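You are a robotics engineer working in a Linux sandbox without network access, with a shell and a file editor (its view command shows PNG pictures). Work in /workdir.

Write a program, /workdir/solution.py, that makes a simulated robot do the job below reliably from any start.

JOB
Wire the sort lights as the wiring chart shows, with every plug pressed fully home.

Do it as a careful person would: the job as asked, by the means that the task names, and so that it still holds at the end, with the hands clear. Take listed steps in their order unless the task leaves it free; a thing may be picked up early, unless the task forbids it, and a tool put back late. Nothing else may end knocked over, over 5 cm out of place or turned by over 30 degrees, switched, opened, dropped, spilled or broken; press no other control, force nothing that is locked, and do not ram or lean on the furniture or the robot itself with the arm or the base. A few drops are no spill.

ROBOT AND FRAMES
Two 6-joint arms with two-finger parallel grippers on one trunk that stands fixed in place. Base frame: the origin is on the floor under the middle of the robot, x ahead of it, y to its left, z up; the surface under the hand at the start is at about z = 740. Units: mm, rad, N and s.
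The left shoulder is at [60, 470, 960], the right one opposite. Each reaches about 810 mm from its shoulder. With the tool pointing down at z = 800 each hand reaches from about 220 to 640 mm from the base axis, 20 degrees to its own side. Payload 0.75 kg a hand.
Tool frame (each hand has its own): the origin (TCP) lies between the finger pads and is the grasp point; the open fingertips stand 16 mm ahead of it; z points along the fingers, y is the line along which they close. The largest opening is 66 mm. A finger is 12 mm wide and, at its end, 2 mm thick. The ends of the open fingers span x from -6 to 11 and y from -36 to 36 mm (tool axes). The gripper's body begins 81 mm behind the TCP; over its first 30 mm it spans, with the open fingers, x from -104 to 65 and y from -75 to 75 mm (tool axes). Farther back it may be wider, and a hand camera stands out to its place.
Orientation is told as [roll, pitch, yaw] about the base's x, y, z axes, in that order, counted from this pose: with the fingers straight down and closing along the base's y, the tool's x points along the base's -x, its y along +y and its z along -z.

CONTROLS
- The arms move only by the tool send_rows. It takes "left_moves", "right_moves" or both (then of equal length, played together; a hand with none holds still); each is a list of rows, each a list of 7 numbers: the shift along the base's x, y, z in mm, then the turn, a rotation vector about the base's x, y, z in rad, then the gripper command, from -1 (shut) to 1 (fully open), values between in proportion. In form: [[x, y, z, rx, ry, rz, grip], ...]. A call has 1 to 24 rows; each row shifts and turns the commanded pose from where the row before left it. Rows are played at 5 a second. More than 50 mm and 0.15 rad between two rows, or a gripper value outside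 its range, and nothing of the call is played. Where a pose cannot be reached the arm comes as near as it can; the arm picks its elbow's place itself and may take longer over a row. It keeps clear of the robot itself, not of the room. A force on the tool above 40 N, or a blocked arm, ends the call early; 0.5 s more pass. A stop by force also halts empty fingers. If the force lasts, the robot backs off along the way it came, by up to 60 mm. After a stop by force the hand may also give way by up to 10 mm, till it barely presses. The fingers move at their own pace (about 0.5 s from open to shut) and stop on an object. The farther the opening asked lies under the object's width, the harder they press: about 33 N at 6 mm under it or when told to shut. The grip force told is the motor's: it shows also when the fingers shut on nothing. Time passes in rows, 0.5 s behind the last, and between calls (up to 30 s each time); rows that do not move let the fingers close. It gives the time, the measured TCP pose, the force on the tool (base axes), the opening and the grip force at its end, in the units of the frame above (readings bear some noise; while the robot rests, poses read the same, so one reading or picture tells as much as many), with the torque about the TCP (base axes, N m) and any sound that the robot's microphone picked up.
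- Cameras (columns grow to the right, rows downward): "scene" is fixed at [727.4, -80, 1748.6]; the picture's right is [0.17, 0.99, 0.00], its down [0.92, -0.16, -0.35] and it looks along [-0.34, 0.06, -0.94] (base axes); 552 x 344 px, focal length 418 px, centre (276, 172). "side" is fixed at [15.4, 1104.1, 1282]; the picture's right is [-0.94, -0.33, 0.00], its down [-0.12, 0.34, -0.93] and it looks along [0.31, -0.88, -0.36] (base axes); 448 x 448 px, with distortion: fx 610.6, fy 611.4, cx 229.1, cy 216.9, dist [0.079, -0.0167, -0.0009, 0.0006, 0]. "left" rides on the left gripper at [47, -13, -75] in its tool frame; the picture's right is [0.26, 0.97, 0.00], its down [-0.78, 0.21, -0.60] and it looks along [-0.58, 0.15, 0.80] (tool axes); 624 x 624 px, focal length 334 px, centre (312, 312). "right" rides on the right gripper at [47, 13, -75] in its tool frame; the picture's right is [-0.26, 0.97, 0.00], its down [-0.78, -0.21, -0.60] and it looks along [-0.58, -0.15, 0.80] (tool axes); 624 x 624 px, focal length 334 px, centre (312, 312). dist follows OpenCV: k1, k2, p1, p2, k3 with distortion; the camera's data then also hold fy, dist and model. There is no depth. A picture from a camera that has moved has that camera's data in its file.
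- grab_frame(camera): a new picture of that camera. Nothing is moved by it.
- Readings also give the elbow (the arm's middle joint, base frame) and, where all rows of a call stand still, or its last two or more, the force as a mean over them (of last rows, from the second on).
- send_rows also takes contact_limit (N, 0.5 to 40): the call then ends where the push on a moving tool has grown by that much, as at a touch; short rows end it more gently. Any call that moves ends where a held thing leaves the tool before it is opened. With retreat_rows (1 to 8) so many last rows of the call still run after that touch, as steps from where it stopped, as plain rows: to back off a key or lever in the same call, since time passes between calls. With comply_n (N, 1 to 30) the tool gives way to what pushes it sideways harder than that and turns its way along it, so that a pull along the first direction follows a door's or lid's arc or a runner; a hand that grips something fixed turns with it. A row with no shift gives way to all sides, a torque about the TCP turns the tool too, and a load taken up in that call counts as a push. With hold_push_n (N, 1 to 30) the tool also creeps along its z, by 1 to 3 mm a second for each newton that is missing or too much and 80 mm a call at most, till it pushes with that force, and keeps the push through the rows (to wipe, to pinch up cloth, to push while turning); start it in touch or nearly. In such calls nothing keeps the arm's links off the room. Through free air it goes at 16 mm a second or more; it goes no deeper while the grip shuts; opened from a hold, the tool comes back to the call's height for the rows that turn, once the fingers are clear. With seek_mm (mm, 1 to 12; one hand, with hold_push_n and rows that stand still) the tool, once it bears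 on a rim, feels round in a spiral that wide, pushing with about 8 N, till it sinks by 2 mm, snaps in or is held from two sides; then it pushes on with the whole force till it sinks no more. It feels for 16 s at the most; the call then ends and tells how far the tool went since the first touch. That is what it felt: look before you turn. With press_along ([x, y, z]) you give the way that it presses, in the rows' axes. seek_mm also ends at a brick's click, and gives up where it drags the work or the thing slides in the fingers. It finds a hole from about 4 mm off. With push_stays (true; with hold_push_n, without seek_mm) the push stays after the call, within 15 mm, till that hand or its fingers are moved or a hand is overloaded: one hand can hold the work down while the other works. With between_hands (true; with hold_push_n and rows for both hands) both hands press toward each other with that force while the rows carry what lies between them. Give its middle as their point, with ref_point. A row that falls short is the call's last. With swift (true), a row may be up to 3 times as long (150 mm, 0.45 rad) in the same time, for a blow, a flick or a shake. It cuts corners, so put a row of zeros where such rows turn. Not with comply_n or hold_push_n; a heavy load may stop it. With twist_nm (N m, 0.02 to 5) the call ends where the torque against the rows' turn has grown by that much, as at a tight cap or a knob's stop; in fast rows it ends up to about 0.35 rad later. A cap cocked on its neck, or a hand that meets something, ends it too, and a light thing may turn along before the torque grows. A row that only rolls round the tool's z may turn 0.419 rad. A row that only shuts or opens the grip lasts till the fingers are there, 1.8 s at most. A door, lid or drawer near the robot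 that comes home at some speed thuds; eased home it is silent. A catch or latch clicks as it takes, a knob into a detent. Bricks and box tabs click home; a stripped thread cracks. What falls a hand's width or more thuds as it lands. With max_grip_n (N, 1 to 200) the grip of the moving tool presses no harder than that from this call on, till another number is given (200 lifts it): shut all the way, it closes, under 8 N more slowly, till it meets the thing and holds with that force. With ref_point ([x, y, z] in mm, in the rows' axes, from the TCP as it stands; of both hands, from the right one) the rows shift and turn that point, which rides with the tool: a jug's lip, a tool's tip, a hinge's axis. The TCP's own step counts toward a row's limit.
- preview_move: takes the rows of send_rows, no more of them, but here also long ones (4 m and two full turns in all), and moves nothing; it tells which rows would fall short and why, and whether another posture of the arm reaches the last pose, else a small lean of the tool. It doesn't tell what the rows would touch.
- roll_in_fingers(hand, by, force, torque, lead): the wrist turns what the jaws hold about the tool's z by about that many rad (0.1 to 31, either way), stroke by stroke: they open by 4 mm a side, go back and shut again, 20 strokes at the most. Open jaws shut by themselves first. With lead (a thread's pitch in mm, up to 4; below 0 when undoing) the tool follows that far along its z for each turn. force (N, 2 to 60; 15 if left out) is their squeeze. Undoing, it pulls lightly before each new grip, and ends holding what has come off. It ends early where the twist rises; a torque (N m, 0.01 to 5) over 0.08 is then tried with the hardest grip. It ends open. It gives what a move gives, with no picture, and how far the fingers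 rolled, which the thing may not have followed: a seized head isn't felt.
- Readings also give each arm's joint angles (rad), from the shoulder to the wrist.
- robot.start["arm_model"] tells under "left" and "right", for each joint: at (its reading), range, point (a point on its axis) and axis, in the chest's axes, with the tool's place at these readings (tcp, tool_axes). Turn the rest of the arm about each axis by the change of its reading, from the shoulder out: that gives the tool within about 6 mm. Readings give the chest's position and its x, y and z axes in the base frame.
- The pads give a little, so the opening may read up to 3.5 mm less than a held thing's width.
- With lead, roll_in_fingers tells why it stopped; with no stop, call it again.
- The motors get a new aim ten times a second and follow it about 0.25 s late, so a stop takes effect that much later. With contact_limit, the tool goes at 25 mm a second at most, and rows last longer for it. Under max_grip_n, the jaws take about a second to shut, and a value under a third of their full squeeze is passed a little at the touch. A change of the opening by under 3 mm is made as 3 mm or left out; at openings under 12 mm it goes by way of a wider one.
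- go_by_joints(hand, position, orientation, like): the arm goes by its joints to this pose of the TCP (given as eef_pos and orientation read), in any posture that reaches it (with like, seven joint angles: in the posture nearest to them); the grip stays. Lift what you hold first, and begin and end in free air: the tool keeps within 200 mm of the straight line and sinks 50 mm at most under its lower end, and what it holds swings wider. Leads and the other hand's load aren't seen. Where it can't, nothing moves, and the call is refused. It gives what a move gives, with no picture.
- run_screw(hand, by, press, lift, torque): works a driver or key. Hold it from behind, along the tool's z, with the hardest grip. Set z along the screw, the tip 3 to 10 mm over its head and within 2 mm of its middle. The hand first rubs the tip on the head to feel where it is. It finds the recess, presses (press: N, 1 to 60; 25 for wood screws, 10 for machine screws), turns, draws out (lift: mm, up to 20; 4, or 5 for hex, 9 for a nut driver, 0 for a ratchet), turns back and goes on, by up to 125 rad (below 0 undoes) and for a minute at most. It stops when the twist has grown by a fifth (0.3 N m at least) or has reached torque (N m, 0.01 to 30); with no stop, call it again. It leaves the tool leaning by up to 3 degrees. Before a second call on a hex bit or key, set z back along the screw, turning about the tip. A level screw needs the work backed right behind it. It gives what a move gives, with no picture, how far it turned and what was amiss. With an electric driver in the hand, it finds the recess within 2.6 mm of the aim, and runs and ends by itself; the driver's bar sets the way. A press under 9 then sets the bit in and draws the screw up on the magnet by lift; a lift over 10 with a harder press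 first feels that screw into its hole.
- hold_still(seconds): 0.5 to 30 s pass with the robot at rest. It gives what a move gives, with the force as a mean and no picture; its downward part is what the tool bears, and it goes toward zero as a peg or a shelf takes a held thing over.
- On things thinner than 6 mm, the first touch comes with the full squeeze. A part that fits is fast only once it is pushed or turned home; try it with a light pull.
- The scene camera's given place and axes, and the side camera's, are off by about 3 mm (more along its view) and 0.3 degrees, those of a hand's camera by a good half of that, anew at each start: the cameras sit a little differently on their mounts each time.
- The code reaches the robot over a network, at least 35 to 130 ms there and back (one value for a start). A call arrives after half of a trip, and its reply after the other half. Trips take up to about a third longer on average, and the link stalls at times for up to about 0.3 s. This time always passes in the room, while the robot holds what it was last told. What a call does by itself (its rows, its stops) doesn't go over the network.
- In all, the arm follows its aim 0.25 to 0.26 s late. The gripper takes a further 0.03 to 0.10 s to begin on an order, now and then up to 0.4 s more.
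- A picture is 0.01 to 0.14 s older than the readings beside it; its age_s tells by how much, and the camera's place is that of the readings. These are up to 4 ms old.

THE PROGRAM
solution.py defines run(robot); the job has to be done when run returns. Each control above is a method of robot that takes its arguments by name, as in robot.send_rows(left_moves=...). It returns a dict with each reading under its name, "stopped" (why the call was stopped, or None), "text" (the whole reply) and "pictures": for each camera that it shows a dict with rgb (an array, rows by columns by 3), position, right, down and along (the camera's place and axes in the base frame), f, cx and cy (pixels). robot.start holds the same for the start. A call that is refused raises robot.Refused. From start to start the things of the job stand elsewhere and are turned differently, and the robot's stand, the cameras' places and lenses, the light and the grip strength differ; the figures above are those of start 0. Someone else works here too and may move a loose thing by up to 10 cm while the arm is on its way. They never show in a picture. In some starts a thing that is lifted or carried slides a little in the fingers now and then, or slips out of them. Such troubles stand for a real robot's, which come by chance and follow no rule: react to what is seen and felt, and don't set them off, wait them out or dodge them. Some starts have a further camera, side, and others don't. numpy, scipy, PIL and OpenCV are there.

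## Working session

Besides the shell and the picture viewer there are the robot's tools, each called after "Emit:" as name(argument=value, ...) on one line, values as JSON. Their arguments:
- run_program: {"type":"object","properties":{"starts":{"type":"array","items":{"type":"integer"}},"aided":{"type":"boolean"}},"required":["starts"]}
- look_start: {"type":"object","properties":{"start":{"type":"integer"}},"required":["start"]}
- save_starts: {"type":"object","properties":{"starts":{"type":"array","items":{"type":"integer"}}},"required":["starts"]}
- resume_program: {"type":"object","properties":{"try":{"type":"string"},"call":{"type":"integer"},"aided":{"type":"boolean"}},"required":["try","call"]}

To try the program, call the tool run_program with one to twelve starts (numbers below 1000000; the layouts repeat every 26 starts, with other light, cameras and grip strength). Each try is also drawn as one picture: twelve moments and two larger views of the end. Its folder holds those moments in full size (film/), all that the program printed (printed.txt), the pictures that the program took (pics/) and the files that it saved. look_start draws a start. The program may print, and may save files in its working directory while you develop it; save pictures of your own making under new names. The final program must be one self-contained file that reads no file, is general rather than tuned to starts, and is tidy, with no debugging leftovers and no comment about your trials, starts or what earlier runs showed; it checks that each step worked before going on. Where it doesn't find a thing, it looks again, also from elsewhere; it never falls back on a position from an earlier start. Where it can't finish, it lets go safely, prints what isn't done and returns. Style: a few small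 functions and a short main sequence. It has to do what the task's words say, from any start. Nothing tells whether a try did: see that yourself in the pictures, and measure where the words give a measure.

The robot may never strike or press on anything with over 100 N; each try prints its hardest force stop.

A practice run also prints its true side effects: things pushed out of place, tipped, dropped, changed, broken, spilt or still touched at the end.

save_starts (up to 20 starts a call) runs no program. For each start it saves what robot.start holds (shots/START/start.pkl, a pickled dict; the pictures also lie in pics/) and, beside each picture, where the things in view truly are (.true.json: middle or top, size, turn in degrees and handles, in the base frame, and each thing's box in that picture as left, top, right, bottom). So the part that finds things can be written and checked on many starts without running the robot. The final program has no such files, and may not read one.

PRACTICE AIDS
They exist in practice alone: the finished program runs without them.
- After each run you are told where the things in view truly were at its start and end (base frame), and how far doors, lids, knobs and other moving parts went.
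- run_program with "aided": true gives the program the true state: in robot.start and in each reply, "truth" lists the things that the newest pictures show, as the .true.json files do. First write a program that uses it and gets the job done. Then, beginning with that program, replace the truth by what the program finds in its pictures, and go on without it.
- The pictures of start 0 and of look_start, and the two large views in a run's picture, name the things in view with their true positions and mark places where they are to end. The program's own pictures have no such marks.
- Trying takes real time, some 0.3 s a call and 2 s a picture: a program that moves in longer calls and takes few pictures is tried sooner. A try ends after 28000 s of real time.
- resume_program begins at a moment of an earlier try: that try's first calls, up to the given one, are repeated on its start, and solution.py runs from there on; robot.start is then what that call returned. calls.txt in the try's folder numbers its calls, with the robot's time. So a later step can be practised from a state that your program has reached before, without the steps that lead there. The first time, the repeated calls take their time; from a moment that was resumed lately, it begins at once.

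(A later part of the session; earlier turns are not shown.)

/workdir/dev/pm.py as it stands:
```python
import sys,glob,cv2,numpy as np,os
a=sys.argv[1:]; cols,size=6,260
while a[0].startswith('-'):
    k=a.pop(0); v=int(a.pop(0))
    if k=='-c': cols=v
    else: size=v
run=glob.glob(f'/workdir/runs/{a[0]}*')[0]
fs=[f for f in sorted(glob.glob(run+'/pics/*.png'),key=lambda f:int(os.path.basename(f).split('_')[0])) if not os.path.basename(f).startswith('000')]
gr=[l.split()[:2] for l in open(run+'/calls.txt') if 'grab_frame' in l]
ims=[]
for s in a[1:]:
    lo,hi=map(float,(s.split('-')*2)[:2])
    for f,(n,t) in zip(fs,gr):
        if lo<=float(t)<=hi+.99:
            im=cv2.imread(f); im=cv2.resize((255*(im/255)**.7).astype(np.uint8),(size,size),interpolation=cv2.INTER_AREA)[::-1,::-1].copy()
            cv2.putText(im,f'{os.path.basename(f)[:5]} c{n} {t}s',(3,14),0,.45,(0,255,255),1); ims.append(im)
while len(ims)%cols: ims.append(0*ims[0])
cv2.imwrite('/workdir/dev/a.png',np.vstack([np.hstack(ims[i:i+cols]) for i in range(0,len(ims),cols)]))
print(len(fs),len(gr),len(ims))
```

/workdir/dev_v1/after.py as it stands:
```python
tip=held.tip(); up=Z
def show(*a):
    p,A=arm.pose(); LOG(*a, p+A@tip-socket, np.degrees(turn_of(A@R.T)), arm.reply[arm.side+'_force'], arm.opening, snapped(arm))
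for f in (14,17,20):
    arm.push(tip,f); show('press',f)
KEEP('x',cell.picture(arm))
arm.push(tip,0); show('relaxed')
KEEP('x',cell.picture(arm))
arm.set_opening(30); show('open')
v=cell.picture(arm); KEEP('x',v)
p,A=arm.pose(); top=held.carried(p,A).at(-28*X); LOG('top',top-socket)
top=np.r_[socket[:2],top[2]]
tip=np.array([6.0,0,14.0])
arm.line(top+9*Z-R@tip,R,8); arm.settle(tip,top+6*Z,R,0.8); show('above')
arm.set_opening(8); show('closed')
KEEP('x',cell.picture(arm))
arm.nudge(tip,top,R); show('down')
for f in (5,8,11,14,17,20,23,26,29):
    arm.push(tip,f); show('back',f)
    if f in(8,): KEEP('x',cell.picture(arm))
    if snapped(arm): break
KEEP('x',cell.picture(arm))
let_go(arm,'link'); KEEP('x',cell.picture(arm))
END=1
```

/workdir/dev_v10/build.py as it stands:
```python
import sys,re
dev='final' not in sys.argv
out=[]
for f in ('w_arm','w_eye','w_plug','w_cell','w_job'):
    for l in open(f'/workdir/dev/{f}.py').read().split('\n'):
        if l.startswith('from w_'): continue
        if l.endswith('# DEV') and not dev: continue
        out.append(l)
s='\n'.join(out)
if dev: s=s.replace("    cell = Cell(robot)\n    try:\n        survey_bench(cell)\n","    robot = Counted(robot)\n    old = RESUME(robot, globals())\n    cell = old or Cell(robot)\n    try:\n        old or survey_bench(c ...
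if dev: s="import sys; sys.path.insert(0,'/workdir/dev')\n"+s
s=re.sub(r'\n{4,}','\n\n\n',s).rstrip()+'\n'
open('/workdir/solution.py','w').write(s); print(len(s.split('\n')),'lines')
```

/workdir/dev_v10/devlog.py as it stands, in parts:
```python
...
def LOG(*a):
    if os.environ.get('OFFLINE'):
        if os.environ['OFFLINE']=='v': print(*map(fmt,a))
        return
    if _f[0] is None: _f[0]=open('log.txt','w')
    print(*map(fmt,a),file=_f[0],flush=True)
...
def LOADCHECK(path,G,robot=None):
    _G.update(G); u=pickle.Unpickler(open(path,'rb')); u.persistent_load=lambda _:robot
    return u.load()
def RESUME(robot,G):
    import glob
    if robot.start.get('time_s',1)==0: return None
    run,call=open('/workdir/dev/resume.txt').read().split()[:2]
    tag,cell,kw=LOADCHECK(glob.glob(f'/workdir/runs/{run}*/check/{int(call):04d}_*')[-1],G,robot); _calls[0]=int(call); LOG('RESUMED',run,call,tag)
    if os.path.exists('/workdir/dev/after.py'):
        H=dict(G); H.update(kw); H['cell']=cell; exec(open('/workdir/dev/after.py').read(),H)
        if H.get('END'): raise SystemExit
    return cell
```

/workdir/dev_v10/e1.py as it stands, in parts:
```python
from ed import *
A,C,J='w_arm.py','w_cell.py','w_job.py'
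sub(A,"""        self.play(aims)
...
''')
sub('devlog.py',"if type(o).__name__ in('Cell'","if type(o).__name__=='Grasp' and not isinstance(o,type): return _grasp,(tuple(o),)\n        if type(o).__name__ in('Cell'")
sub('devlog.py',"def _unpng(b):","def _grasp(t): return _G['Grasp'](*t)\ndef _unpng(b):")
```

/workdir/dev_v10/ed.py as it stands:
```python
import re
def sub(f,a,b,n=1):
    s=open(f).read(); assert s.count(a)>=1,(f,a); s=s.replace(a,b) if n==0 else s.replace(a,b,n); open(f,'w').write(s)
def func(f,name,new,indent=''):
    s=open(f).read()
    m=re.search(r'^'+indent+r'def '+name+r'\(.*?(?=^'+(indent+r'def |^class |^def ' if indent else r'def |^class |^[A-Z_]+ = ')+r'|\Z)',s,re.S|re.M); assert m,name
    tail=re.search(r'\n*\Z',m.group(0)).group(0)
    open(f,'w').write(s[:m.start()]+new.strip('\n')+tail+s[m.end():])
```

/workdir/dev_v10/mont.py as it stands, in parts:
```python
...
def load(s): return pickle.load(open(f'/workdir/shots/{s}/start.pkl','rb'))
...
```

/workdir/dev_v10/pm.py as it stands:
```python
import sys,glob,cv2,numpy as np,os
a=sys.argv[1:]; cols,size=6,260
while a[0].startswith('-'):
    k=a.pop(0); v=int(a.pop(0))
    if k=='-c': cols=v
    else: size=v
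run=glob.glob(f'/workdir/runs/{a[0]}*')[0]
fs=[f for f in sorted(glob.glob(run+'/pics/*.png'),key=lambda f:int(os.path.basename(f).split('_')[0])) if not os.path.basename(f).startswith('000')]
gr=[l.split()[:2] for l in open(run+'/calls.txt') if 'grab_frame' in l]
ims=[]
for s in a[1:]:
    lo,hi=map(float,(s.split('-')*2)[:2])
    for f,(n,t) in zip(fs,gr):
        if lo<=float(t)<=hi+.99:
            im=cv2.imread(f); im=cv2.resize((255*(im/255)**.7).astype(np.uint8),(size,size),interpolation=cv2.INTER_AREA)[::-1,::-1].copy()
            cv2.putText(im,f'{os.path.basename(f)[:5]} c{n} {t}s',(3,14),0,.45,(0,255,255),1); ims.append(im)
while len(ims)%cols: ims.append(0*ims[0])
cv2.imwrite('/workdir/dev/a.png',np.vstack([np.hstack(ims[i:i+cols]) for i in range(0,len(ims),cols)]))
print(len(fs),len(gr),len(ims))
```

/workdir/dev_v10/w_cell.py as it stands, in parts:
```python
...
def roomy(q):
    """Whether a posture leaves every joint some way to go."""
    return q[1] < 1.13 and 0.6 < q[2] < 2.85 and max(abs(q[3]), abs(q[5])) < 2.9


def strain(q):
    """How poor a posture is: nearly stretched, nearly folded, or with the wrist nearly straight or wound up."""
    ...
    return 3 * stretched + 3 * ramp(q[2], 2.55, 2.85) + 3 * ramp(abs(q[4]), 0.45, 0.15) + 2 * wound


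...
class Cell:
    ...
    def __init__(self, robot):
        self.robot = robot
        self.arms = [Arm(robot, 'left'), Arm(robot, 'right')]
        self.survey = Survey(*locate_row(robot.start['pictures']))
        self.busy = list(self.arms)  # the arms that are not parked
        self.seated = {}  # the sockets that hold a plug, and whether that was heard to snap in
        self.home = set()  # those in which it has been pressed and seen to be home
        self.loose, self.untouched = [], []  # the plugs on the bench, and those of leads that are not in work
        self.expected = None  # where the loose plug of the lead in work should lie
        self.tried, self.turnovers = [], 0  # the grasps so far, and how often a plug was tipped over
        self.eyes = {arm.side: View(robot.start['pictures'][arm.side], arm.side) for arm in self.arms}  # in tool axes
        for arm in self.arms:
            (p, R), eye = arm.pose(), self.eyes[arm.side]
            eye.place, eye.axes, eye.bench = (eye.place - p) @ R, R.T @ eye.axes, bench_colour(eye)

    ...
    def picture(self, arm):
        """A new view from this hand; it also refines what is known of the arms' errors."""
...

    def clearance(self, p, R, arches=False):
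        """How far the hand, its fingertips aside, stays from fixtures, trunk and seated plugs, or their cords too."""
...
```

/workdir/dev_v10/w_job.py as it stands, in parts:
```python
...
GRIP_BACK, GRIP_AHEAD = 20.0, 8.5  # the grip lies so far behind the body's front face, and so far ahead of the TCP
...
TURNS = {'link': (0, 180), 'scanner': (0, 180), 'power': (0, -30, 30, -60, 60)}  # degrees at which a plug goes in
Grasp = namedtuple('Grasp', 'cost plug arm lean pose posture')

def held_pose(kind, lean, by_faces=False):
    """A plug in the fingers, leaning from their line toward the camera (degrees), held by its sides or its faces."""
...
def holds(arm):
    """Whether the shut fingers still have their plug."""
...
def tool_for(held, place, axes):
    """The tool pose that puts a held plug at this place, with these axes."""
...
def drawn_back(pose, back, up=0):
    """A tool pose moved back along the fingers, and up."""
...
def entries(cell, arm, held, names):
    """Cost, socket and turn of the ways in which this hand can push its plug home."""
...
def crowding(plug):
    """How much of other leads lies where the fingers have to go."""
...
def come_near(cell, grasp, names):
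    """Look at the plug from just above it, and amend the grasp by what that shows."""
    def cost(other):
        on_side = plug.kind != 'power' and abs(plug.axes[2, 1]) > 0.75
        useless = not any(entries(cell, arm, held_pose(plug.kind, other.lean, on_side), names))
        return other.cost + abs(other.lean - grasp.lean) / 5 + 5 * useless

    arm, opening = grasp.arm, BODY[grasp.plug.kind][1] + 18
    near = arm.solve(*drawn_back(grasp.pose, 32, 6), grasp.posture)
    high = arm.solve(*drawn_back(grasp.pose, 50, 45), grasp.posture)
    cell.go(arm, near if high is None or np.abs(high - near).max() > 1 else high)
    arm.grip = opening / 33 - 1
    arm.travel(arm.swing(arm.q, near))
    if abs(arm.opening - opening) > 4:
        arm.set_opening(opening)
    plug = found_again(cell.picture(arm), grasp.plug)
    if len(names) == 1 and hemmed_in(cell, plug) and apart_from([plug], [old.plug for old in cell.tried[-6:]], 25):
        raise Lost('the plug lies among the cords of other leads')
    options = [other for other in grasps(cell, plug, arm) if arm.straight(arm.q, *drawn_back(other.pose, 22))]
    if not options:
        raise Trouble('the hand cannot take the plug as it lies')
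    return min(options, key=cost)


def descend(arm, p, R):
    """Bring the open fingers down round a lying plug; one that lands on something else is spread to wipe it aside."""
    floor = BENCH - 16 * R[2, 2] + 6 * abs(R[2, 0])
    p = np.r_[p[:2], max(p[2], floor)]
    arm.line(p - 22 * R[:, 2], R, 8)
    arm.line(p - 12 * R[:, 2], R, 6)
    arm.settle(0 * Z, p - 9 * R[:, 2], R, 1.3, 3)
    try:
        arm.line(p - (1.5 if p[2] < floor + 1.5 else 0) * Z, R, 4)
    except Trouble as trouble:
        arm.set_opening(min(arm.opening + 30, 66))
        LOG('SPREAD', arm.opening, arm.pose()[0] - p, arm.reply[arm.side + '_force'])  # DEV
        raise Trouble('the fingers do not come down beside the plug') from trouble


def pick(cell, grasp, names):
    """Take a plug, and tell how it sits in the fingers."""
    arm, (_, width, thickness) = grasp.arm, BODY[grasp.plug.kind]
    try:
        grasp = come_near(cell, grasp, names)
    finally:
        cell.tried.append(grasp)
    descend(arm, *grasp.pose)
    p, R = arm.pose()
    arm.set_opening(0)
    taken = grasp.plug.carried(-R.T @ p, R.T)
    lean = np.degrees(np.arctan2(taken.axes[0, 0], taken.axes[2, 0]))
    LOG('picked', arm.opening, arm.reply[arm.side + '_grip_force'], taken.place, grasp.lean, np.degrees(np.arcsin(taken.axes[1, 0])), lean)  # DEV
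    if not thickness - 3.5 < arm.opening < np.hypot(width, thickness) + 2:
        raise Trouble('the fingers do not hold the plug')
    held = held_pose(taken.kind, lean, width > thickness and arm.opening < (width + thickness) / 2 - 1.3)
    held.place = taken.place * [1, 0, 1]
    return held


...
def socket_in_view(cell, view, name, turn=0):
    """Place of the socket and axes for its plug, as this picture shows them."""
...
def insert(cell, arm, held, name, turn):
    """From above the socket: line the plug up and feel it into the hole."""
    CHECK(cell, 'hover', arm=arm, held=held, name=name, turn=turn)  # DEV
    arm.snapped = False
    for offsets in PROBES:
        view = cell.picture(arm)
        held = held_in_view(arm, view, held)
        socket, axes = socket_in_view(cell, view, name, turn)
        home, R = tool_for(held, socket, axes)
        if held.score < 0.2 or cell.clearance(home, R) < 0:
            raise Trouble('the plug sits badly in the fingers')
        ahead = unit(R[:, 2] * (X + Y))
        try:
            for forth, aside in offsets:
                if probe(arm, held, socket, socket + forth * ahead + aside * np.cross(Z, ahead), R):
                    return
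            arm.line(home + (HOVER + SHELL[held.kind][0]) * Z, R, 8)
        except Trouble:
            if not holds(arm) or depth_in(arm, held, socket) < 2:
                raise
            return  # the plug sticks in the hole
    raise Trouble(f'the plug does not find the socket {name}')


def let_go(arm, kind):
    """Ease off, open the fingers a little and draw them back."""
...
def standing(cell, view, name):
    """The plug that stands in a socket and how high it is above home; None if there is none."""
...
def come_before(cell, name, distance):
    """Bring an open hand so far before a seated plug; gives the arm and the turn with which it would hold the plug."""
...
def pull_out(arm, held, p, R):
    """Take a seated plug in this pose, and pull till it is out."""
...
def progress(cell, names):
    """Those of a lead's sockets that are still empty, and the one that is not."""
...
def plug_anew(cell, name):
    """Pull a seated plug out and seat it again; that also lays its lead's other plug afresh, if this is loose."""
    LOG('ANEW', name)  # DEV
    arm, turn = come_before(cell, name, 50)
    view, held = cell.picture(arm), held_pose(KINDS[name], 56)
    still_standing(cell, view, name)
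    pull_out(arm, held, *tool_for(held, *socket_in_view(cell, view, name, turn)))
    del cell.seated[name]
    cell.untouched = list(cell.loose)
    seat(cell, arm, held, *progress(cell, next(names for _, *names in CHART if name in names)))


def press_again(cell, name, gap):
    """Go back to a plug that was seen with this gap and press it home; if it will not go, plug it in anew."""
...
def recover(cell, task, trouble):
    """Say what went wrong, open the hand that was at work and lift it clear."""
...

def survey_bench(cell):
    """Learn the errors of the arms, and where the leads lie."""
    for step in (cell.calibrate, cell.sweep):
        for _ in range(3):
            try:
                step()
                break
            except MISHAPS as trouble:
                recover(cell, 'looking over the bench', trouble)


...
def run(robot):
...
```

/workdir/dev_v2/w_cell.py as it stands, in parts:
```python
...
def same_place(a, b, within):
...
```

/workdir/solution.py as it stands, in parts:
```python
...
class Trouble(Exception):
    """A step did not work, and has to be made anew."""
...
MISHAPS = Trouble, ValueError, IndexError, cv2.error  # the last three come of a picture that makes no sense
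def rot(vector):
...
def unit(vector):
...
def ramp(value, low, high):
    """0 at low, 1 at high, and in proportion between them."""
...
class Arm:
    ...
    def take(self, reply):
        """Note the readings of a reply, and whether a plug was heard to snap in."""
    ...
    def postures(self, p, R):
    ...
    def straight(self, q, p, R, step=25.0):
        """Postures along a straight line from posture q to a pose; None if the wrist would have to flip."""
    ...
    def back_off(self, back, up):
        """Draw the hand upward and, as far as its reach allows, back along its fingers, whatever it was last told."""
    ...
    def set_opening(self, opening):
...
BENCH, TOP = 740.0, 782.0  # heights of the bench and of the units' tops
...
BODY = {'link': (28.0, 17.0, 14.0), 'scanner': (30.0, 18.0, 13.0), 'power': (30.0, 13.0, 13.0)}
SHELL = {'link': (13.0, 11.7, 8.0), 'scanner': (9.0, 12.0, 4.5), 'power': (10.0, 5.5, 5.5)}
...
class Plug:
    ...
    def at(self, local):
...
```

```bash
cd /workdir/dev && python3 - <<'E'
import glob,re
import numpy as np
rows={}
for f in sorted(glob.glob('/workdir/runs/04[0-2]*/log.txt')):
    for l in open(f):
        if l.startswith('standing'):
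            w=l.split('[')[0].split(); kind='scanner' if 'DATA' in l else 'power' if 'DC' in l else 'link'
            try: rows.setdefault(kind,[]).append((float(w[-2]),float(w[-1])))
            except ValueError: pass
for k,v in rows.items():
    v=np.array(v); print(k,len(v))
    for n,c in (('score',v[:,0]),('filled',v[:,1]),('sum',v.sum(1))): print('  ',n,np.percentile(c,[0,0.5,1,2,5,10,50]).round(2))
E
cat t_fill.py; cat t_keep.py | head -40; ls /workdir/shots | head -40; cat resume.txt; ls after.py record 2>&1
```

```text
link 869
   score [0.19 0.29 0.4  0.44 0.49 0.52 0.59]
   filled [0.   0.85 1.   1.   1.   1.   1.  ]
   sum [0.19 1.14 1.4  1.44 1.49 1.52 1.59]
scanner 204
   score [0.   0.38 0.42 0.43 0.46 0.48 0.6 ]
   filled [0.   0.49 0.56 0.59 0.62 0.81 0.98]
   sum [0.   0.98 1.   1.12 1.19 1.36 1.55]
power 198
   score [0.35 0.36 0.38 0.39 0.52 0.54 0.61]
   filled [1. 1. 1. 1. 1. 1. 1.]
   sum [1.35 1.36 1.38 1.39 1.52 1.54 1.61]
from k import *
rows=[]
for run in sys.argv[1].split(','):
    for f in files(run,['stand']):
        tag,v,kw=ld(f); p=kw['plug']; m=lead_mask(v,p.kind)
        a=sample(m,v.project(p.middle()+CORNERS*[4,3,9])).mean()
        b=sample(m,v.project(p.at(patch(-BODY[p.kind][0]/2*X,11,BODY[p.kind][1]/2-2)))).mean()
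        rows.append((f[14:-10],p.kind,round(p.score,2),round(float(a),2),round(float(b),2)))
print(len(rows))
for r in sorted(rows,key=lambda r:min(r[3:])):
    if min(r[3:])<0.76: print(*r)
import os; os.environ['OFFLINE']='1'
from w_job import *; import glob,re
rows=[]
for r in sorted(glob.glob('/workdir/runs/02[2-5]*')):
    for l in open(r+'/log.txt',errors='ignore'):
        if l.startswith('follow'):
            B=[np.array(b.split(),float) for b in re.findall(r'\[([^\]]*)\]',l)]; sg=-1 if 'left' in l else 1
            p,R,J=forward(sg,B[1]); e=forward(sg,B[1]+B[2])[0]-p
            P=p+HAND_POINTS@R.T; out=np.maximum(P-[175,0,833],-1e9)[:,[0,2]]; d=np.linalg.norm(np.maximum(out,0),axis=1)+np.minimum(out.max(1),0)
            A=p+np.outer([0,-60,-120,-200],R[:,2]); o=(A-[175,0,833])[:,[0,2]]; da=np.linalg.norm(np.maximum(o,0),axis=1)
            rows.append((d.min(),da.min(),np.linalg.norm(e),r[-11:],l.split()[1][0],p.round(),e.round(),B[1],HAND_POINTS[d.argmin()],l.split()[-1]))
print(len(rows))
for r in sorted(rows,key=lambda r:r[0])[:60]: print('%.0f %.0f | %.0f'%r[:3],*r[3:])
print('big others'); 
for r in [r for r in sorted(rows,key=lambda r:r[0])[60:] if r[2]>14][:40]: print('%.0f %.0f | %.0f'%r[:3],*r[3:])
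0
1
10
11
12
13
14
15
16
17
18
19
2
20
21
22
23
24
25
3
4
5
6
7
8
9
032_start62 37
ls: cannot access 'after.py': No such file or directory
ls: cannot access 'record': No such file or directory
```

Emit:
save_starts(starts=[204])

```text
shots/204: start.pkl, pics/000_scene.true.json, pics/000_right.true.json, pics/000_left.true.json, pics/000_side.true.json
```

```bash
cd /workdir/dev && grep -n "def pull_out" -A18 w_job.py; grep -n "def connect" -A26 w_job.py; grep -n "^def seat(" -A34 w_job.py; grep -n "^def standing" -A12 w_job.py; grep -n "^def lay_down" -A18 w_job.py; grep -n "^def grasps" -A16 w_job.py; sed -n 1,12p w_job.py; tail -15 w_job.py
```

```text
659:def pull_out(arm, held, p, R):
660-    """Take a seated plug in this pose, and pull till it is out."""
661-    arm.line(p - 16 * R[:, 2], R, 8)
662-    arm.settle(0 * Z, p - 12 * R[:, 2], R, 1.0, 4)
663-    arm.line(p, R, 4)
664-    arm.set_opening(0)
665-    for force, way in zip(range(6, 39, 2), itertools.cycle((Y, X, -Y, -X))):
666-        with contextlib.suppress(Trouble):  # the call may be stopped as the plug gives
667-            arm.push(held.tip(), -force, 3 * way * (force > 20))
668-        LOG('  pull', force, arm.pose()[0] - p, arm.reply[arm.side + '_force'], arm.opening)  # DEV
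669-        if arm.pose()[0][2] > p[2] + SHELL[held.kind][0]:
670-            return
671-    raise Trouble('the plug does not come out')
672-
673-
674-# ---------------------------------------------------------------------------------------------------------------------
675-# The job
676-
677-CHART = [  # the wiring chart: the kind of each lead, and its two sockets
767:def connect(cell, kind, names):
768-    """Put the two plugs of one lead into these sockets."""
769-    failures = 0
770-    for _ in range(24):
771-        waiting, anchor = progress(cell, names)
772-        if not waiting:
773-            return
774-        CHECK(cell, 'step')  # DEV
775-        try:
776-            if anchor and failures >= 7:
777-                failures = 0
778-                plug_anew(cell, anchor)
779-            else:
780-                plug_in(cell, kind, waiting, anchor)
781-            failures = 0
782-        except MISHAPS as trouble:
783-            failures += 7 if isinstance(trouble, Lost) else 1
784-            recover(cell, ' - '.join(names), trouble)
785-            if isinstance(trouble, Lost) and not anchor:
786-                return
787-
788-
789-def check_row(cell):
790-    """Look along the seated plugs, and see to those that are not home."""
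791-    view, faced = None, np.inf
792-    for name in sorted(cell.seated, key=SOCKETS.get):
793-        box = cell.socket(name) + 15 * Z + CORNERS * [7, 9, 15]
613:def seat(cell, arm, held, names, anchor):
614-    """Bring the held plug to one of these sockets and press it home, or at least lay it where that can be done.
615-
616-    anchor is the socket in which the lead's other plug sits, if any.
617-    """
618-    origin = arm.pose()
619-    try:
620-        plan = None if crooked(arm, held) else plan_carry(cell, arm, held, origin, names, arm.q)
621-        if plan is None:
622-            raise Trouble('this hand cannot bring the plug to its socket as it holds it')
623-        keys, name, turn, landing = plan
624-        LOG('CARRY', name, turn, landing, 'Q' if edgewise(held) else '')  # DEV
625-        if not anchor:
626-            cell.expected = cell.lying(held.kind, 165, dragged(cell, landing, name, 0.25)[1], 180)
627-        for q in keys[1:]:
628-            aloft = not anchor and q is keys[3] and draw_free(cell, arm)
629-            aloft and KEEP('dbg', View(arm.robot.grab_frame(camera='scene')['pictures']['scene']))  # DEV
630-            arm.travel(cell.way(arm, q, 15, 120 if aloft else 30 if anchor and q is keys[-1] else 0))
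631-        insert(cell, arm, held, name, turn)
632-    except Trouble:
633-        LOG('TROUBLE holding', __import__('sys').exc_info()[1], arm.opening)  # DEV
634-        if holds(arm):
635-            lay_down(cell, arm, held, names, anchor, origin)
636-        elif not anchor:
637-            cell.loose = [plug for plug in cell.loose if plug.kind != held.kind]
638-        raise
639-    cell.seated[name] = arm.snapped
640-    let_go(arm, held.kind)
641-    press_home(cell, arm, name)
642-    LOG('SEATED', name, arm.reply['time_s'], *['PROUD'] * (name not in cell.home))  # DEV
643-
644-
645-def come_before(cell, name, distance):
646-    """Bring an open hand so far before a seated plug; gives the arm and the turn with which it would hold the plug."""
647-    held, opening = held_pose(KINDS[name], 56), BODY[KINDS[name]][1] + 13
527:def standing(cell, view, name):
528-    """The plug that stands in a socket and how high it is above home; None if there is none."""
529-    kind, (socket, axes) = KINDS[name], socket_in_view(cell, view, name)
530-    plug = fit_near(view, Plug(kind, socket + 2 * Z, axes), np.array([6, 0.8, 0.6, 0.05, 0.05, 0.03]),
531-                    [(sink, 0, 0, 0, 0, 0) for sink in (2, -2, -6)])
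532-    filled = sample(lead_mask(view, kind), view.project(plug.middle() + CORNERS * [4, 3, 9])).mean()
533-    KEEP('stand', view, plug=plug)  # DEV
534-    LOG('standing', name, plug.score, filled, plug.place - socket, np.degrees(turn_of(axes.T @ plug.axes)))  # DEV
535-    plug.place[2] = max(plug.place[2], socket[2])
536-    return (plug, plug.place[2] - socket[2]) if filled + plug.score > 0.85 else (None, np.inf)
537-
538-
539-def press_back(arm, plug, gap, R):
418:def lay_down(cell, arm, held, names, anchor, origin):
419-    """Put the plug flat on the bench where a hand can take it to its socket; if hindered, at least off the units."""
420-    plug, keys, pose = plan_rest(cell, arm, held, names, anchor, origin)
421-    LOG('LAY DOWN', plug.middle(), describe(plug), describe(held.carried(*pose)))  # DEV
422-    cell.loose, cell.expected, cell.turnovers = cell.loose + [plug], plug, cell.turnovers + edgewise(held)
423-    try:
424-        for q in keys:
425-            arm.travel(cell.way(arm, q, 15))
426-        arm.line(*pose, 10)
427-    except Trouble:
428-        p, R = arm.pose()
429-        arm.creep(np.minimum(p, cell.bench(110, p[1]) + 50 * Z), R)
430-    arm.set_opening(BODY[held.kind][1] + 14)
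431-    arm.back_off(40, 30)
432-
433-
434-# ---------------------------------------------------------------------------------------------------------------------
435-# Seating a plug
436-
245:def grasps(cell, plug, arm):
246-    """Every way for this arm to take a plug; ways that have failed cost more."""
247-    crowd, earlier = 12 * crowding(plug), [old for old in cell.tried if same_place(old.plug, plug, 12)]
248-    for lean, skew in itertools.product(range(44, 125, 4), (0, -12, 12)):
249-        pose = grasp_pose(plug, lean, skew)
250-        near = drawn_back(pose, 32, 6)
251-        room = min(cell.clearance(*pose), cell.clearance(*near))
252-        failed = sum(2 + 2 * (old.arm is arm and abs(lean - old.lean) < 7) for old in earlier)
253-        cost = crowd + failed + abs(skew) / 3 + ((lean - 56) / 10) ** 2 + 3 * ramp(room, 15, 3)
254-        for q in arm.postures(*pose) if room > 3 else []:
255-            if roomy(q) and arm.straight(q, *near):
256-                yield Grasp(cost + strain(q), plug, arm, lean, pose, q)
257-
258-
259-def plan_grasp(cell, plugs, names):
260-    """The grasp that leads best to one of the sockets or, failing that, lets the plug be laid elsewhere."""
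261-    options = []
from w_cell import *

# ---------------------------------------------------------------------------------------------------------------------
# Finding the plug that is to be seated next

# Where a lead's loose plug is looked for: distance before the row, aside from the seated one, and least merit.
SEARCH = ((100, 0, 1.5), (110, 120, 1.5), (110, -120, 1.5), (210, 0, 0.5), (70, 50, 0.5), (70, -50, 0.5),
          (130, 190, 0), (130, -190, 0))


def measured(cell, seen):
    """The full pose of a spotted plug, from a closer look if need be; None if it is no plug."""
            cell.park(arm)
        except (Trouble, Caught) as trouble:
            print(f'parking the {arm.side} arm: {trouble}')
    missing = ', '.join(name for name in SOCKETS if name not in cell.home)
    print(f'Not done: no plug is home in {missing}.' if missing else 'All leads are wired and their plugs are home.')


def run(robot):
    cell = Cell(robot)
    try:
        survey_bench(cell)
        wire(cell)
    except Caught as trouble:
        print(f'The job is left: {trouble}.')
    finish(cell)
```

```bash
cd /workdir/dev && PYTHONPATH=. python3 - <<'E'
from ed import *
f='w_job.py'
func(f,'grasp_pose','''
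def grasp_pose(plug, lean, skew, cant=0):
    """The tool pose for taking a lying plug, turned from its line by skew and from level by cant (degrees)."""
    along = rot(np.radians(skew) * Z) @ plug.axes[:, 0]
    across, place = rot(np.radians(cant) * along) @ unit(np.cross(Z, along)), plug.at(-GRIP_BACK * X)
    return tool_for(held_pose(plug.kind, lean), place + GRIP_BACK * along, np.c_[along, across, np.cross(along, across)])


def roll_of(plug):
    """How far a lying plug is rolled about its line (degrees); a twisted cord may keep it from lying flat."""
    return np.degrees(np.arctan2(plug.axes[2, 1], plug.axes[2, 2]))


def cornerwise(plug, cant):
    """How likely fingers that are canted by so many degrees are to catch a plug by its corners."""
    return ramp(abs((roll_of(plug) - cant + 45) % 90 - 45), 9, 17)
''')
func(f,'grasps','''
def grasps(cell, plug, arm, cant=0):
    """Every way for this arm to take a plug; ways that have failed cost more."""
    crowd, earlier = 12 * crowding(plug), [old for old in cell.tried if same_place(old.plug, plug, 12)]
    for lean, skew in itertools.product(range(44, 125, 4), (0, -12, 12)):
        pose = grasp_pose(plug, lean, skew, cant)
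        near = drawn_back(pose, 32, 6)
        room = min(cell.clearance(*drawn_back(pose, 0, abs(cant) / 5)), cell.clearance(*near))
        failed = sum(2 + 2 * (old.arm is arm and abs(lean - old.lean) < 7) for old in earlier)
        cost = crowd + failed + abs(skew) / 3 + abs(cant) / 15 + ((lean - 56) / 10) ** 2 + 3 * ramp(room, 15, 3)
        for q in arm.postures(*pose) if room > 3 else []:
            if roomy(q) and arm.straight(q, *near):
                yield Grasp(cost + strain(q), plug, arm, lean, cant, pose, q)
''')
sub(f,"'cost plug arm lean pose posture'","'cost plug arm lean cant pose posture'")
sub(f,"""        on_side = plug.kind != 'power' and abs(plug.axes[2, 1]) > 0.75
        useless = not any(entries(cell, arm, held_pose(plug.kind, other.lean, on_side), names))
        return other.cost + abs(other.lean - grasp.lean) / 5 + 5 * useless
""","""        by_faces = plug.kind != 'power' and abs(np.sin(np.radians(roll_of(plug) - other.cant))) > 0.75
        useless = not any(entries(cell, arm, held_pose(plug.kind, other.lean, by_faces), names))
        return other.cost + abs(other.lean - grasp.lean) / 5 + 5 * useless + 10 * cornerwise(plug, other.cant)
""")
sub(f,"""    options = [other for other in grasps(cell, plug, arm) if arm.straight(arm.q, *drawn_back(other.pose, 22))]
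""","""    cants = [cant for cant in range(-42, 43, 7) if cant == 0 or cornerwise(plug, cant) < cornerwise(plug, 0)]
    options = [other for cant in cants for other in grasps(cell, plug, arm, cant)
               if arm.straight(arm.q, *drawn_back(other.pose, 22))]
""")
sub(f,"    floor = BENCH - 16 * R[2, 2] + 6 * abs(R[2, 0])\n","    floor = BENCH - 16 * R[2, 2] + 6 * abs(R[2, 0]) + (arm.opening / 2 + 2) * abs(R[2, 1])\n")
sub(f,"""    descend(arm, *grasp.pose)
""","""    LOG('CANT', grasp.cant, roll_of(grasp.plug), grasp.lean)  # DEV
    if abs(grasp.cant) > 10:
        arm.set_opening(width + 13)
    descend(arm, *grasp.pose)
""")
sub(f,"""    arm.back_off(40, 30)
""","""    arm.back_off(40, 30)
    arm.set_opening(66)
""")
sub(f,'''def standing(cell, view, name):
    """The plug that stands in a socket and how high it is above home; None if there is none."""''','''def standing(cell, view, name, least=0.85):
    """The plug that stands in a socket and how high it is above home; None if colour and outline fit less well."""''')
sub(f,"if filled + plug.score > 0.85 else","if filled + plug.score > least else")
sub(f,'''    """From above the socket: line the plug up and feel it into the hole."""
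    arm.snapped = False
''','''    """From above the socket: line the plug up and feel it into the hole."""
    arm.snapped, cell.in_doubt = False, name
''')
sub(f,'''    cell.seated[name] = arm.snapped
    let_go(arm, held.kind)
''','''    cell.seated[name], cell.in_doubt = arm.snapped, None
    let_go(arm, held.kind)
''')
sub(f,'''def pull_out(arm, held, p, R):
    """Take a seated plug in this pose, and pull till it is out."""''','''def pull_out(cell, arm, held, name, p, R):
    """Take the plug in a socket with the tool in this pose, and pull till it is out."""''')
sub(f,'''    arm.set_opening(0)
    for force, way in zip(range(6, 39, 2)''','''    arm.set_opening(0)
    if not holds(arm):
        del cell.seated[name]
        raise Trouble(f'no plug stands in {name}')
    for force, way in zip(range(6, 39, 2)''')
sub(f,'''        if arm.pose()[0][2] > p[2] + SHELL[held.kind][0]:
            return
''','''        if not holds(arm) or arm.opening > np.hypot(*BODY[held.kind][1:]):
            raise Trouble('the fingers do not hold the plug')
        if arm.pose()[0][2] > p[2] + SHELL[held.kind][0]:
            del cell.seated[name]
            return
''')
sub(f,'''    pull_out(arm, held, *tool_for(held, *socket_in_view(cell, view, name, turn)))
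    del cell.seated[name]
''','''    pull_out(cell, arm, held, name, *tool_for(held, *socket_in_view(cell, view, name, turn)))
''')
sub(f,'''def survey_bench(cell):''','''def take_stock(cell):
    """Look whether a socket that was worked at in vain holds a plug all the same, and press that home."""
    name, cell.in_doubt = cell.in_doubt, None
    try:
        plug, gap = standing(cell, cell.picture(come_before(cell, name, 100)[0]), name, 1.2)
        LOG('STOCK', name, gap)  # DEV
        if plug:
            cell.seated[name] = False
            press_again(cell, name, gap)
    except MISHAPS as trouble:
        recover(cell, name, trouble)


def survey_bench(cell):''')
sub(f,'''    for _ in range(24):
        waiting, anchor = progress(cell, names)
''','''    for _ in range(24):
        if cell.in_doubt:
            take_stock(cell)
        waiting, anchor = progress(cell, names)
''')
sub('w_cell.py',"""        self.home = set()  # those in which it has been pressed and seen to be home
""","""        self.home = set()  # those in which it has been pressed and seen to be home
        self.in_doubt = None  # a socket into which a plug is being put, or was put in vain
""")
sub('devlog.py',"""    tag,cell,kw=LOADCHECK(glob.glob(f'/workdir/runs/{run}*/check/{int(call):04d}_*')[-1],G,robot); _calls[0]=int(call); LOG('RESUMED',run,call,tag)
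""","""    found=glob.glob(f'/workdir/runs/{run}*/check/{int(call):04d}_*')
    if found: tag,cell,kw=LOADCHECK(found[-1],G,robot)
    else:
        now=robot.start; robot.__dict__['start']=pickle.load(open('/workdir/shots/%s/start.pkl'%run.split('start')[1],'rb'))
        tag,cell,kw='fresh',G['Cell'](robot),{}
        for a in cell.arms: a.take(now); a.grip=min(a.opening/33-1,1)
    _calls[0]=int(call); LOG('RESUMED',run,call,tag)
""")
E
cat > after.py <<'E'
for n in ('A IN','A OUT','B IN','B OUT','C IN','C OUT','D IN','D OUT','BUZZER IN'):
    cell.seated[n]=True; cell.home.add(n)
cell.seated['D IN']=False; cell.home.discard('D IN')
cell.arms[0].back_off(40,80); cell.arms[0].set_opening(66); cell.arms[1].set_opening(66)
survey_bench(cell)
cell.expected=[p for p in cell.loose if p.kind=='link'][0]
cell.untouched=[p for p in cell.loose if p.kind!='link']
E
echo "043_start204 660" > resume.txt; cd /workdir; python3 dev/build.py; awk 'length>120' solution.py | grep -v DEV
```

```text
1849 lines
    return tool_for(held_pose(plug.kind, lean), place + GRIP_BACK * along, np.c_[along, across, np.cross(along, across)])Traceback (most recent call last):
  File "<stdin>", line 62, in <module>
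  File "/workdir/dev/ed.py", line 3, in sub
    s=open(f).read(); assert s.count(a)>=1,(f,a); s=s.replace(a,b) if n==0 else s.replace(a,b,n); open(f,'w').write(s)
                             ^^^^^^^^^^^^^
AssertionError: ('w_job.py', '    """From above the socket: line the plug up and feel it into the hole."""\n    arm.snapped = False\n')
```

Emit:
resume_program(try="043_start204", call=660)

```text
start 204: the program crashed; ended at 768 s after 0 calls; force stops 0; side effects: none; picture: runs/045_start204/film.png
truly, at the start (base frame, mm): power lead middle [341.0, 214.0, 744.0]; power plug middle [410.0, 293.0, 746.0], turned -55.0 degrees; power plug middle [440.0, 251.0, 746.0], turned -55.0 degrees; scanner lead middle [318.0, 90.0, 743.0]; scanner plug middle [419.0, 64.0, 746.0], turned -119.0 degrees; scanner plug middle [394.0, 18.0, 746.0], turned -119.0 degrees; link lead middle [380.0, 427.0, 743.0]; link plug middle [484.0, 455.0, 747.0], turned -89.0 degrees; link plug middle [485.0, 403.0, 747.0], turned -89.0 degrees; link lead middle [324.0, 170.0, 744.0]; link plug middle [432.0, 173.0, 747.0], turned -102.0 degrees; link plug middle [420.0, 122.0, 747.0], turned -102.0 degrees; link lead middle [370.0, -103.0, 743.0]; link plug middle [472.0, -67.0, 747.0], turned -84.0 degrees; link plug middle [477.0, -119.0, 747.0], turned -84.0 degrees; link lead middle [288.0, -162.0, 743.0]
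truly, at the end (base frame, mm): power lead middle [372.0, 151.0, 747.0]; power plug middle [401.0, 248.0, 747.0], turned 168.0 degrees; power plug middle [423.0, 233.0, 746.0], turned 135.0 degrees; scanner lead middle [318.0, 90.0, 743.0]; scanner plug middle [420.0, 64.0, 746.0], turned -118.0 degrees; scanner plug middle [394.0, 18.0, 746.0], turned -119.0 degrees; link lead middle [490.0, 32.0, 782.0]; link plug middle [362.0, 112.0, 752.0], turned 64.0 degrees; link plug middle [555.0, 72.0, 794.0], turned 90.0 degrees; link lead middle [575.0, 42.0, 826.0]; link plug middle [554.0, -26.0, 794.0], turned -90.0 degrees; link plug middle [555.0, 28.0, 794.0], turned 90.0 degrees; link lead middle [543.0, -46.0, 810.0]; link plug middle [555.0, -69.0, 794.0], turned 90.0 degrees; link plug middle [555.0, -124.0, 794.0], turned 90.0 degrees; link lead middle [598.0, -130.0, 820.0]
Traceback (most recent call last):
  File "solution.py", line 1841, in run
    old = RESUME(robot, globals())
  File "/workdir/dev/devlog.py", line 69, in RESUME
    tag,cell,kw=LOADCHECK(glob.glob(f'/workdir/runs/{run}*/check/{int(call):04d}_*')[-1],G,robot); _calls[0]=int(call); LOG('RESUMED',run,call,tag)
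                          ~~~~~~~~~~~~~~~~~~~~~~~~~~~~~~~~~~~~~~~~~~~~~~~~~~~~~~~~~~^^^^
IndexError: list index out of range
```

```bash
cd /workdir/dev && grep -n "^def insert" -A6 w_job.py; PYTHONPATH=. python3 - <<'E'
from ed import *
f='w_job.py'
sub(f,"""    across, place = rot(np.radians(cant) * along) @ unit(np.cross(Z, along)), plug.at(-GRIP_BACK * X)
    return tool_for(held_pose(plug.kind, lean), place + GRIP_BACK * along, np.c_[along, across, np.cross(along, across)])
""","""    across = rot(np.radians(cant) * along) @ unit(np.cross(Z, along))
    place = plug.at(-GRIP_BACK * X) + GRIP_BACK * along
    return tool_for(held_pose(plug.kind, lean), place, np.c_[along, across, np.cross(along, across)])
""")
sub(f,'''    arm.snapped = False
''','''    arm.snapped, cell.in_doubt = False, name
''')
sub(f,'''    cell.seated[name] = arm.snapped
    let_go(arm, held.kind)
''','''    cell.seated[name], cell.in_doubt = arm.snapped, None
    let_go(arm, held.kind)
''')
sub(f,'''def pull_out(arm, held, p, R):
    """Take a seated plug in this pose, and pull till it is out."""''','''def pull_out(cell, arm, held, name, p, R):
    """Take the plug in a socket with the tool in this pose, and pull till it is out."""''')
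sub(f,'''    arm.set_opening(0)
    for force, way in zip(range(6, 39, 2)''','''    arm.set_opening(0)
    if not holds(arm):
        del cell.seated[name]
        raise Trouble(f'no plug stands in {name}')
    for force, way in zip(range(6, 39, 2)''')
sub(f,'''        if arm.pose()[0][2] > p[2] + SHELL[held.kind][0]:
            return
''','''        if not holds(arm) or arm.opening > np.hypot(*BODY[held.kind][1:]):
            raise Trouble('the fingers do not hold the plug')
        if arm.pose()[0][2] > p[2] + SHELL[held.kind][0]:
            del cell.seated[name]
            return
''')
sub(f,'''    pull_out(arm, held, *tool_for(held, *socket_in_view(cell, view, name, turn)))
    del cell.seated[name]
''','''    pull_out(cell, arm, held, name, *tool_for(held, *socket_in_view(cell, view, name, turn)))
''')
sub(f,'''def survey_bench(cell):''','''def take_stock(cell):
    """Look whether a socket that was worked at in vain holds a plug all the same, and press that home."""
    name, cell.in_doubt = cell.in_doubt, None
    try:
        plug, gap = standing(cell, cell.picture(come_before(cell, name, 100)[0]), name, 1.2)
        LOG('STOCK', name, gap)  # DEV
        if plug:
            cell.seated[name] = False
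            press_again(cell, name, gap)
    except MISHAPS as trouble:
        recover(cell, name, trouble)


def survey_bench(cell):''')
sub(f,'''    for _ in range(24):
        waiting, anchor = progress(cell, names)
''','''    for _ in range(24):
        if cell.in_doubt:
            take_stock(cell)
        waiting, anchor = progress(cell, names)
''')
sub('w_cell.py',"""        self.home = set()  # those in which it has been pressed and seen to be home
""","""        self.home = set()  # those in which it has been pressed and seen to be home
        self.in_doubt = None  # a socket into which a plug is being put, or was put in vain
""")
sub('devlog.py',"""    tag,cell,kw=LOADCHECK(glob.glob(f'/workdir/runs/{run}*/check/{int(call):04d}_*')[-1],G,robot); _calls[0]=int(call); LOG('RESUMED',run,call,tag)
""","""    found=glob.glob(f'/workdir/runs/{run}*/check/{int(call):04d}_*')
    if found: tag,cell,kw=LOADCHECK(found[-1],G,robot)
    else:
        now=robot.start; robot.__dict__['start']=pickle.load(open('/workdir/shots/%s/start.pkl'%run.split('start')[1],'rb'))
        tag,cell,kw='fresh',G['Cell'](robot),{}
        for a in cell.arms: a.take(now); a.grip=min(a.opening/33-1,1)
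    _calls[0]=int(call); LOG('RESUMED',run,call,tag)
""")
E
cd /workdir; python3 dev/build.py; awk 'length>120' solution.py | grep -v DEV; diff dev_v10/w_job.py dev/w_job.py | grep -c '^>'
```

```text
511:def insert(cell, arm, held, name, turn):
512-    """From above the socket: line the plug up and feel it into the hole."""
513-    CHECK(cell, 'hover', arm=arm, held=held, name=name, turn=turn)  # DEV
514-    arm.snapped = False
515-    for offsets in PROBES:
516-        view = cell.picture(arm)
517-        held = held_in_view(arm, view, held)
1871 lines
61
```

Emit:
resume_program(try="043_start204", call=660)

```text
start 204: the program ran to its end; ended at 1441 s after 578 calls; force stops 0; side effects: none; picture: runs/046_start204/film.png
truly, at the start (base frame, mm): power lead middle [341.0, 214.0, 744.0]; power plug middle [410.0, 293.0, 746.0], turned -55.0 degrees; power plug middle [440.0, 251.0, 746.0], turned -55.0 degrees; scanner lead middle [318.0, 90.0, 743.0]; scanner plug middle [419.0, 64.0, 746.0], turned -119.0 degrees; scanner plug middle [394.0, 18.0, 746.0], turned -119.0 degrees; link lead middle [380.0, 427.0, 743.0]; link plug middle [484.0, 455.0, 747.0], turned -89.0 degrees; link plug middle [485.0, 403.0, 747.0], turned -89.0 degrees; link lead middle [324.0, 170.0, 744.0]; link plug middle [432.0, 173.0, 747.0], turned -102.0 degrees; link plug middle [420.0, 122.0, 747.0], turned -102.0 degrees; link lead middle [370.0, -103.0, 743.0]; link plug middle [472.0, -67.0, 747.0], turned -84.0 degrees; link plug middle [477.0, -119.0, 747.0], turned -84.0 degrees; link lead middle [288.0, -162.0, 743.0]
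truly, at the end (base frame, mm): power lead middle [560.0, 315.0, 831.0]; power plug middle [555.0, 420.0, 796.0], turned 89.0 degrees; power plug middle [555.0, 242.0, 796.0], turned -91.0 degrees; scanner lead middle [541.0, 231.0, 806.0]; scanner plug middle [555.0, 330.0, 797.0], turned 89.0 degrees; scanner plug middle [555.0, 192.0, 797.0], turned 88.0 degrees; link lead middle [539.0, 58.0, 811.0]; link plug middle [555.0, 142.0, 794.0], turned 90.0 degrees; link plug middle [555.0, 72.0, 794.0], turned 90.0 degrees; link lead middle [575.0, 42.0, 826.0]; link plug middle [555.0, -26.0, 794.0], turned -90.0 degrees; link plug middle [555.0, 28.0, 794.0], turned 90.0 degrees; link lead middle [543.0, -46.0, 810.0]; link plug middle [555.0, -69.0, 794.0], turned 90.0 degrees; link plug middle [555.0, -124.0, 794.0], turned 91.0 degrees; link lead middle [551.0, -178.0, 807.0]
POWER DC - CONTROLLER DC: the fingers do not come down beside the plug
pressing in D IN: the fingers have slid off the plug
pressing in D IN: the fingers have slid off the plug
pressing in D IN: the fingers have slid off the plug
pressing in D IN: the fingers have slid off the plug
D IN: no plug stands in D IN
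C OUT - D IN: the other end of the lead in C OUT is not found
All leads are wired and their plugs are home.
```

```bash
cd /workdir && grep -E "^(PLAN|near|CANT|picked|held|SEATED|TROUBLE|standing D IN|ANEW|AGAIN|STOCK|LAY|CHECK)" runs/046_start204/log.txt | cut -c1-170; cd dev; python3 pm.py -c 4 -s 420 043_start204 335-385
```

```text
CHECK 697 step 823.30
PLAN ['CONTROLLER OUT'] left 56 [362.2 110.2 753.0] [146.2 11.8 134.0] 0.78 0.59 [0.84 0.99 1.04 0.06 1.48 0.21] 7.09
near 0.76 [363.4 114.2 754.1] [147.0 4.9 127.3] was [362.2 110.2 753.0] [146.2 11.8 134.0]
CANT 28 127.31 56
picked 13.00 32.80 [16.1 -1.2 23.9] 56 0.11 56.35
CHECK 711 hover 850.90
held 0.53 [0.18 0.96 0.76] [0.79 -0.98 1.55]
CHECK 723 back 861.20
SEATED CONTROLLER OUT 874.60
CHECK 737 step 874.60
PLAN ['SCANNER DATA', 'CONTROLLER DATA'] left 64 [391.5 24.3 748.0] [-28.7 -1.4 -8.8] 0.79 0.00 [1.03 0.76 1.57 -0.58 0.44 -2.17] 0.75
near 0.80 [393.1 24.0 746.5] [-28.5 -3.1 -7.2] was [391.5 24.3 748.0] [-28.7 -1.4 -8.8]
CANT 0 -7.23 64
picked 16.80 33.00 [15.6 -0.0 19.1] 64 0.12 64.01
CHECK 762 hover 916.00
held 0.50 [0.18 0.73 -1.97] [-0.37 1.88 -0.54]
CHECK 775 back 927.40
CHECK 790 back 941.80
SEATED CONTROLLER DATA 960.30
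CHECK 810 step 960.30
PLAN ['SCANNER DATA'] left 56 [387.3 281.7 752.1] [133.6 5.7 117.9] 0.80 0.30 [0.59 0.78 1.51 -0.13 1.33 -0.19] 3.65
near 0.78 [387.2 280.5 752.1] [133.7 4.3 117.4] was [387.3 281.7 752.1] [133.6 5.7 117.9]
CANT 21 117.36 56
picked 11.80 32.90 [16.0 0.7 22.0] 56 0.00 55.99
CHECK 824 hover 981.10
held 0.41 [-1.40 2.95 -0.04] [-0.02 0.07 0.86]
CHECK 836 back 991.70
SEATED SCANNER DATA 1005.00
CHECK 850 step 1005.00
PLAN ['POWER DC', 'CONTROLLER DC'] left 56 [399.7 248.7 748.3] [79.8 5.8 2.8] 0.75 0.16 [0.79 0.73 1.63 -0.46 1.11 -0.71] 1.98
near 0.79 [399.1 248.3 746.8] [80.2 2.6 -0.0] was [399.7 248.7 748.3] [79.8 5.8 2.8]
CANT 0 -0.04 56
TROUBLE the fingers do not come down beside the plug
CHECK 867 step 1032.90
PLAN ['POWER DC', 'CONTROLLER DC'] left 56 [427.6 232.1 746.3] [43.2 0.1 1.2] 0.82 0.06 [0.86 0.70 1.77 -0.82 0.88 -0.96] 0.70
near 0.77 [428.3 233.2 748.9] [45.3 -9.1 -1.3] was [427.6 232.1 746.3] [43.2 0.1 1.2]
CANT 0 -1.28 60
picked 11.90 32.80 [14.2 -5.0 24.4] 60 -0.44 59.78
CHECK 890 hover 1069.80
held 0.44 [0.60 1.36 -0.34] [-0.03 0.96 0.12]
CHECK 903 back 1081.50
SEATED CONTROLLER DC 1096.90
CHECK 918 step 1096.90
PLAN ['POWER DC'] left 60 [423.9 370.9 749.0] [144.0 10.0 1.1] 0.70 0.00 [0.33 0.68 1.67 -0.13 1.12 -0.25] 0.59
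near 0.76 [423.0 369.2 749.6] [144.1 11.4 1.2] was [423.9 370.9 749.0] [144.0 10.0 1.1]
CANT 0 1.16 60
picked 11.90 33.40 [16.3 0.7 19.1] 60 -0.19 59.83
CHECK 933 hover 1116.60
held 0.39 [-0.80 -0.10 1.40] [-0.32 0.79 -0.42]
CHECK 954 back 1134.80
SEATED POWER DC 1149.20
CHECK 969 final 1149.20
standing D IN 0.28 0.63 [-0.23 1.36 1.01] [1.84 -0.41 -1.01]
AGAIN D IN
standing D IN 0.28 0.75 [-0.1 0.4 5.2] [-0.07 -0.41 0.37]
CHECK 977 back 1159.10
TROUBLE in press the fingers have slid off the plug
standing D IN 0.29 0.73 [-0.1 -0.1 5.8] [-0.91 0.05 -0.91]
CHECK 989 back 1170.30
TROUBLE in press the fingers have slid off the plug
standing D IN 0.26 0.86 [0.35 -0.34 0.82] [1.79 0.52 0.69]
CHECK 999 back 1179.80
TROUBLE in press the fingers have slid off the plug
standing D IN 0.30 0.87 [0.01 -0.34 1.05] [0.98 -0.15 0.70]
CHECK 1009 back 1189.40
TROUBLE in press the fingers have slid off the plug
standing D IN 0.26 0.88 [-0.11 -0.74 1.08] [0.66 -0.42 1.18]
ANEW D IN
standing D IN 0.27 0.87 [-0.15 -0.49 1.05] [0.65 -0.39 1.01]
TROUBLE no plug stands in D IN
CHECK 1046 step 1229.20
TROUBLE the other end of the lead in C OUT is not found
CHECK 1071 step 1258.00
ANEW C OUT
CHECK 1103 hover 1306.70
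held 0.54 [-0.76 -0.14 3.19] [0.67 -1.99 1.94]
CHECK 1118 back 1320.20
SEATED C OUT 1337.20
CHECK 1136 step 1337.20
PLAN ['D IN'] right 68 [401.9 -236.0 747.3] [-138.9 0.8 -0.6] 0.80 0.00 [0.64 0.82 1.41 -0.10 1.30 -0.09] 2.00
near 0.80 [404.4 -234.2 748.7] [-139.7 -1.3 -2.5] was [401.9 -236.0 747.3] [-138.9 0.8 -0.6]
CANT 0 -2.51 68
picked 15.80 32.90 [18.2 1.7 16.4] 68 0.05 67.91
CHECK 1153 hover 1358.50
held 0.54 [-1.21 0.42 1.60] [1.18 1.89 0.47]
standing D IN 0.71 1.00 [-0.4 -0.6 6.6] [-0.08 -1.86 -2.70]
CHECK 1173 back 1375.90
standing D IN 0.67 1.00 [-0.37 -0.27 -0.17] [-0.78 -0.23 0.05]
SEATED D IN 1391.10
CHECK 1189 final 1391.10
standing D IN 0.66 1.00 [-0.36 0.21 -0.08] [2.85 -0.22 0.14]
AGAIN C OUT
CHECK 1198 back 1396.70
405 405 4
```

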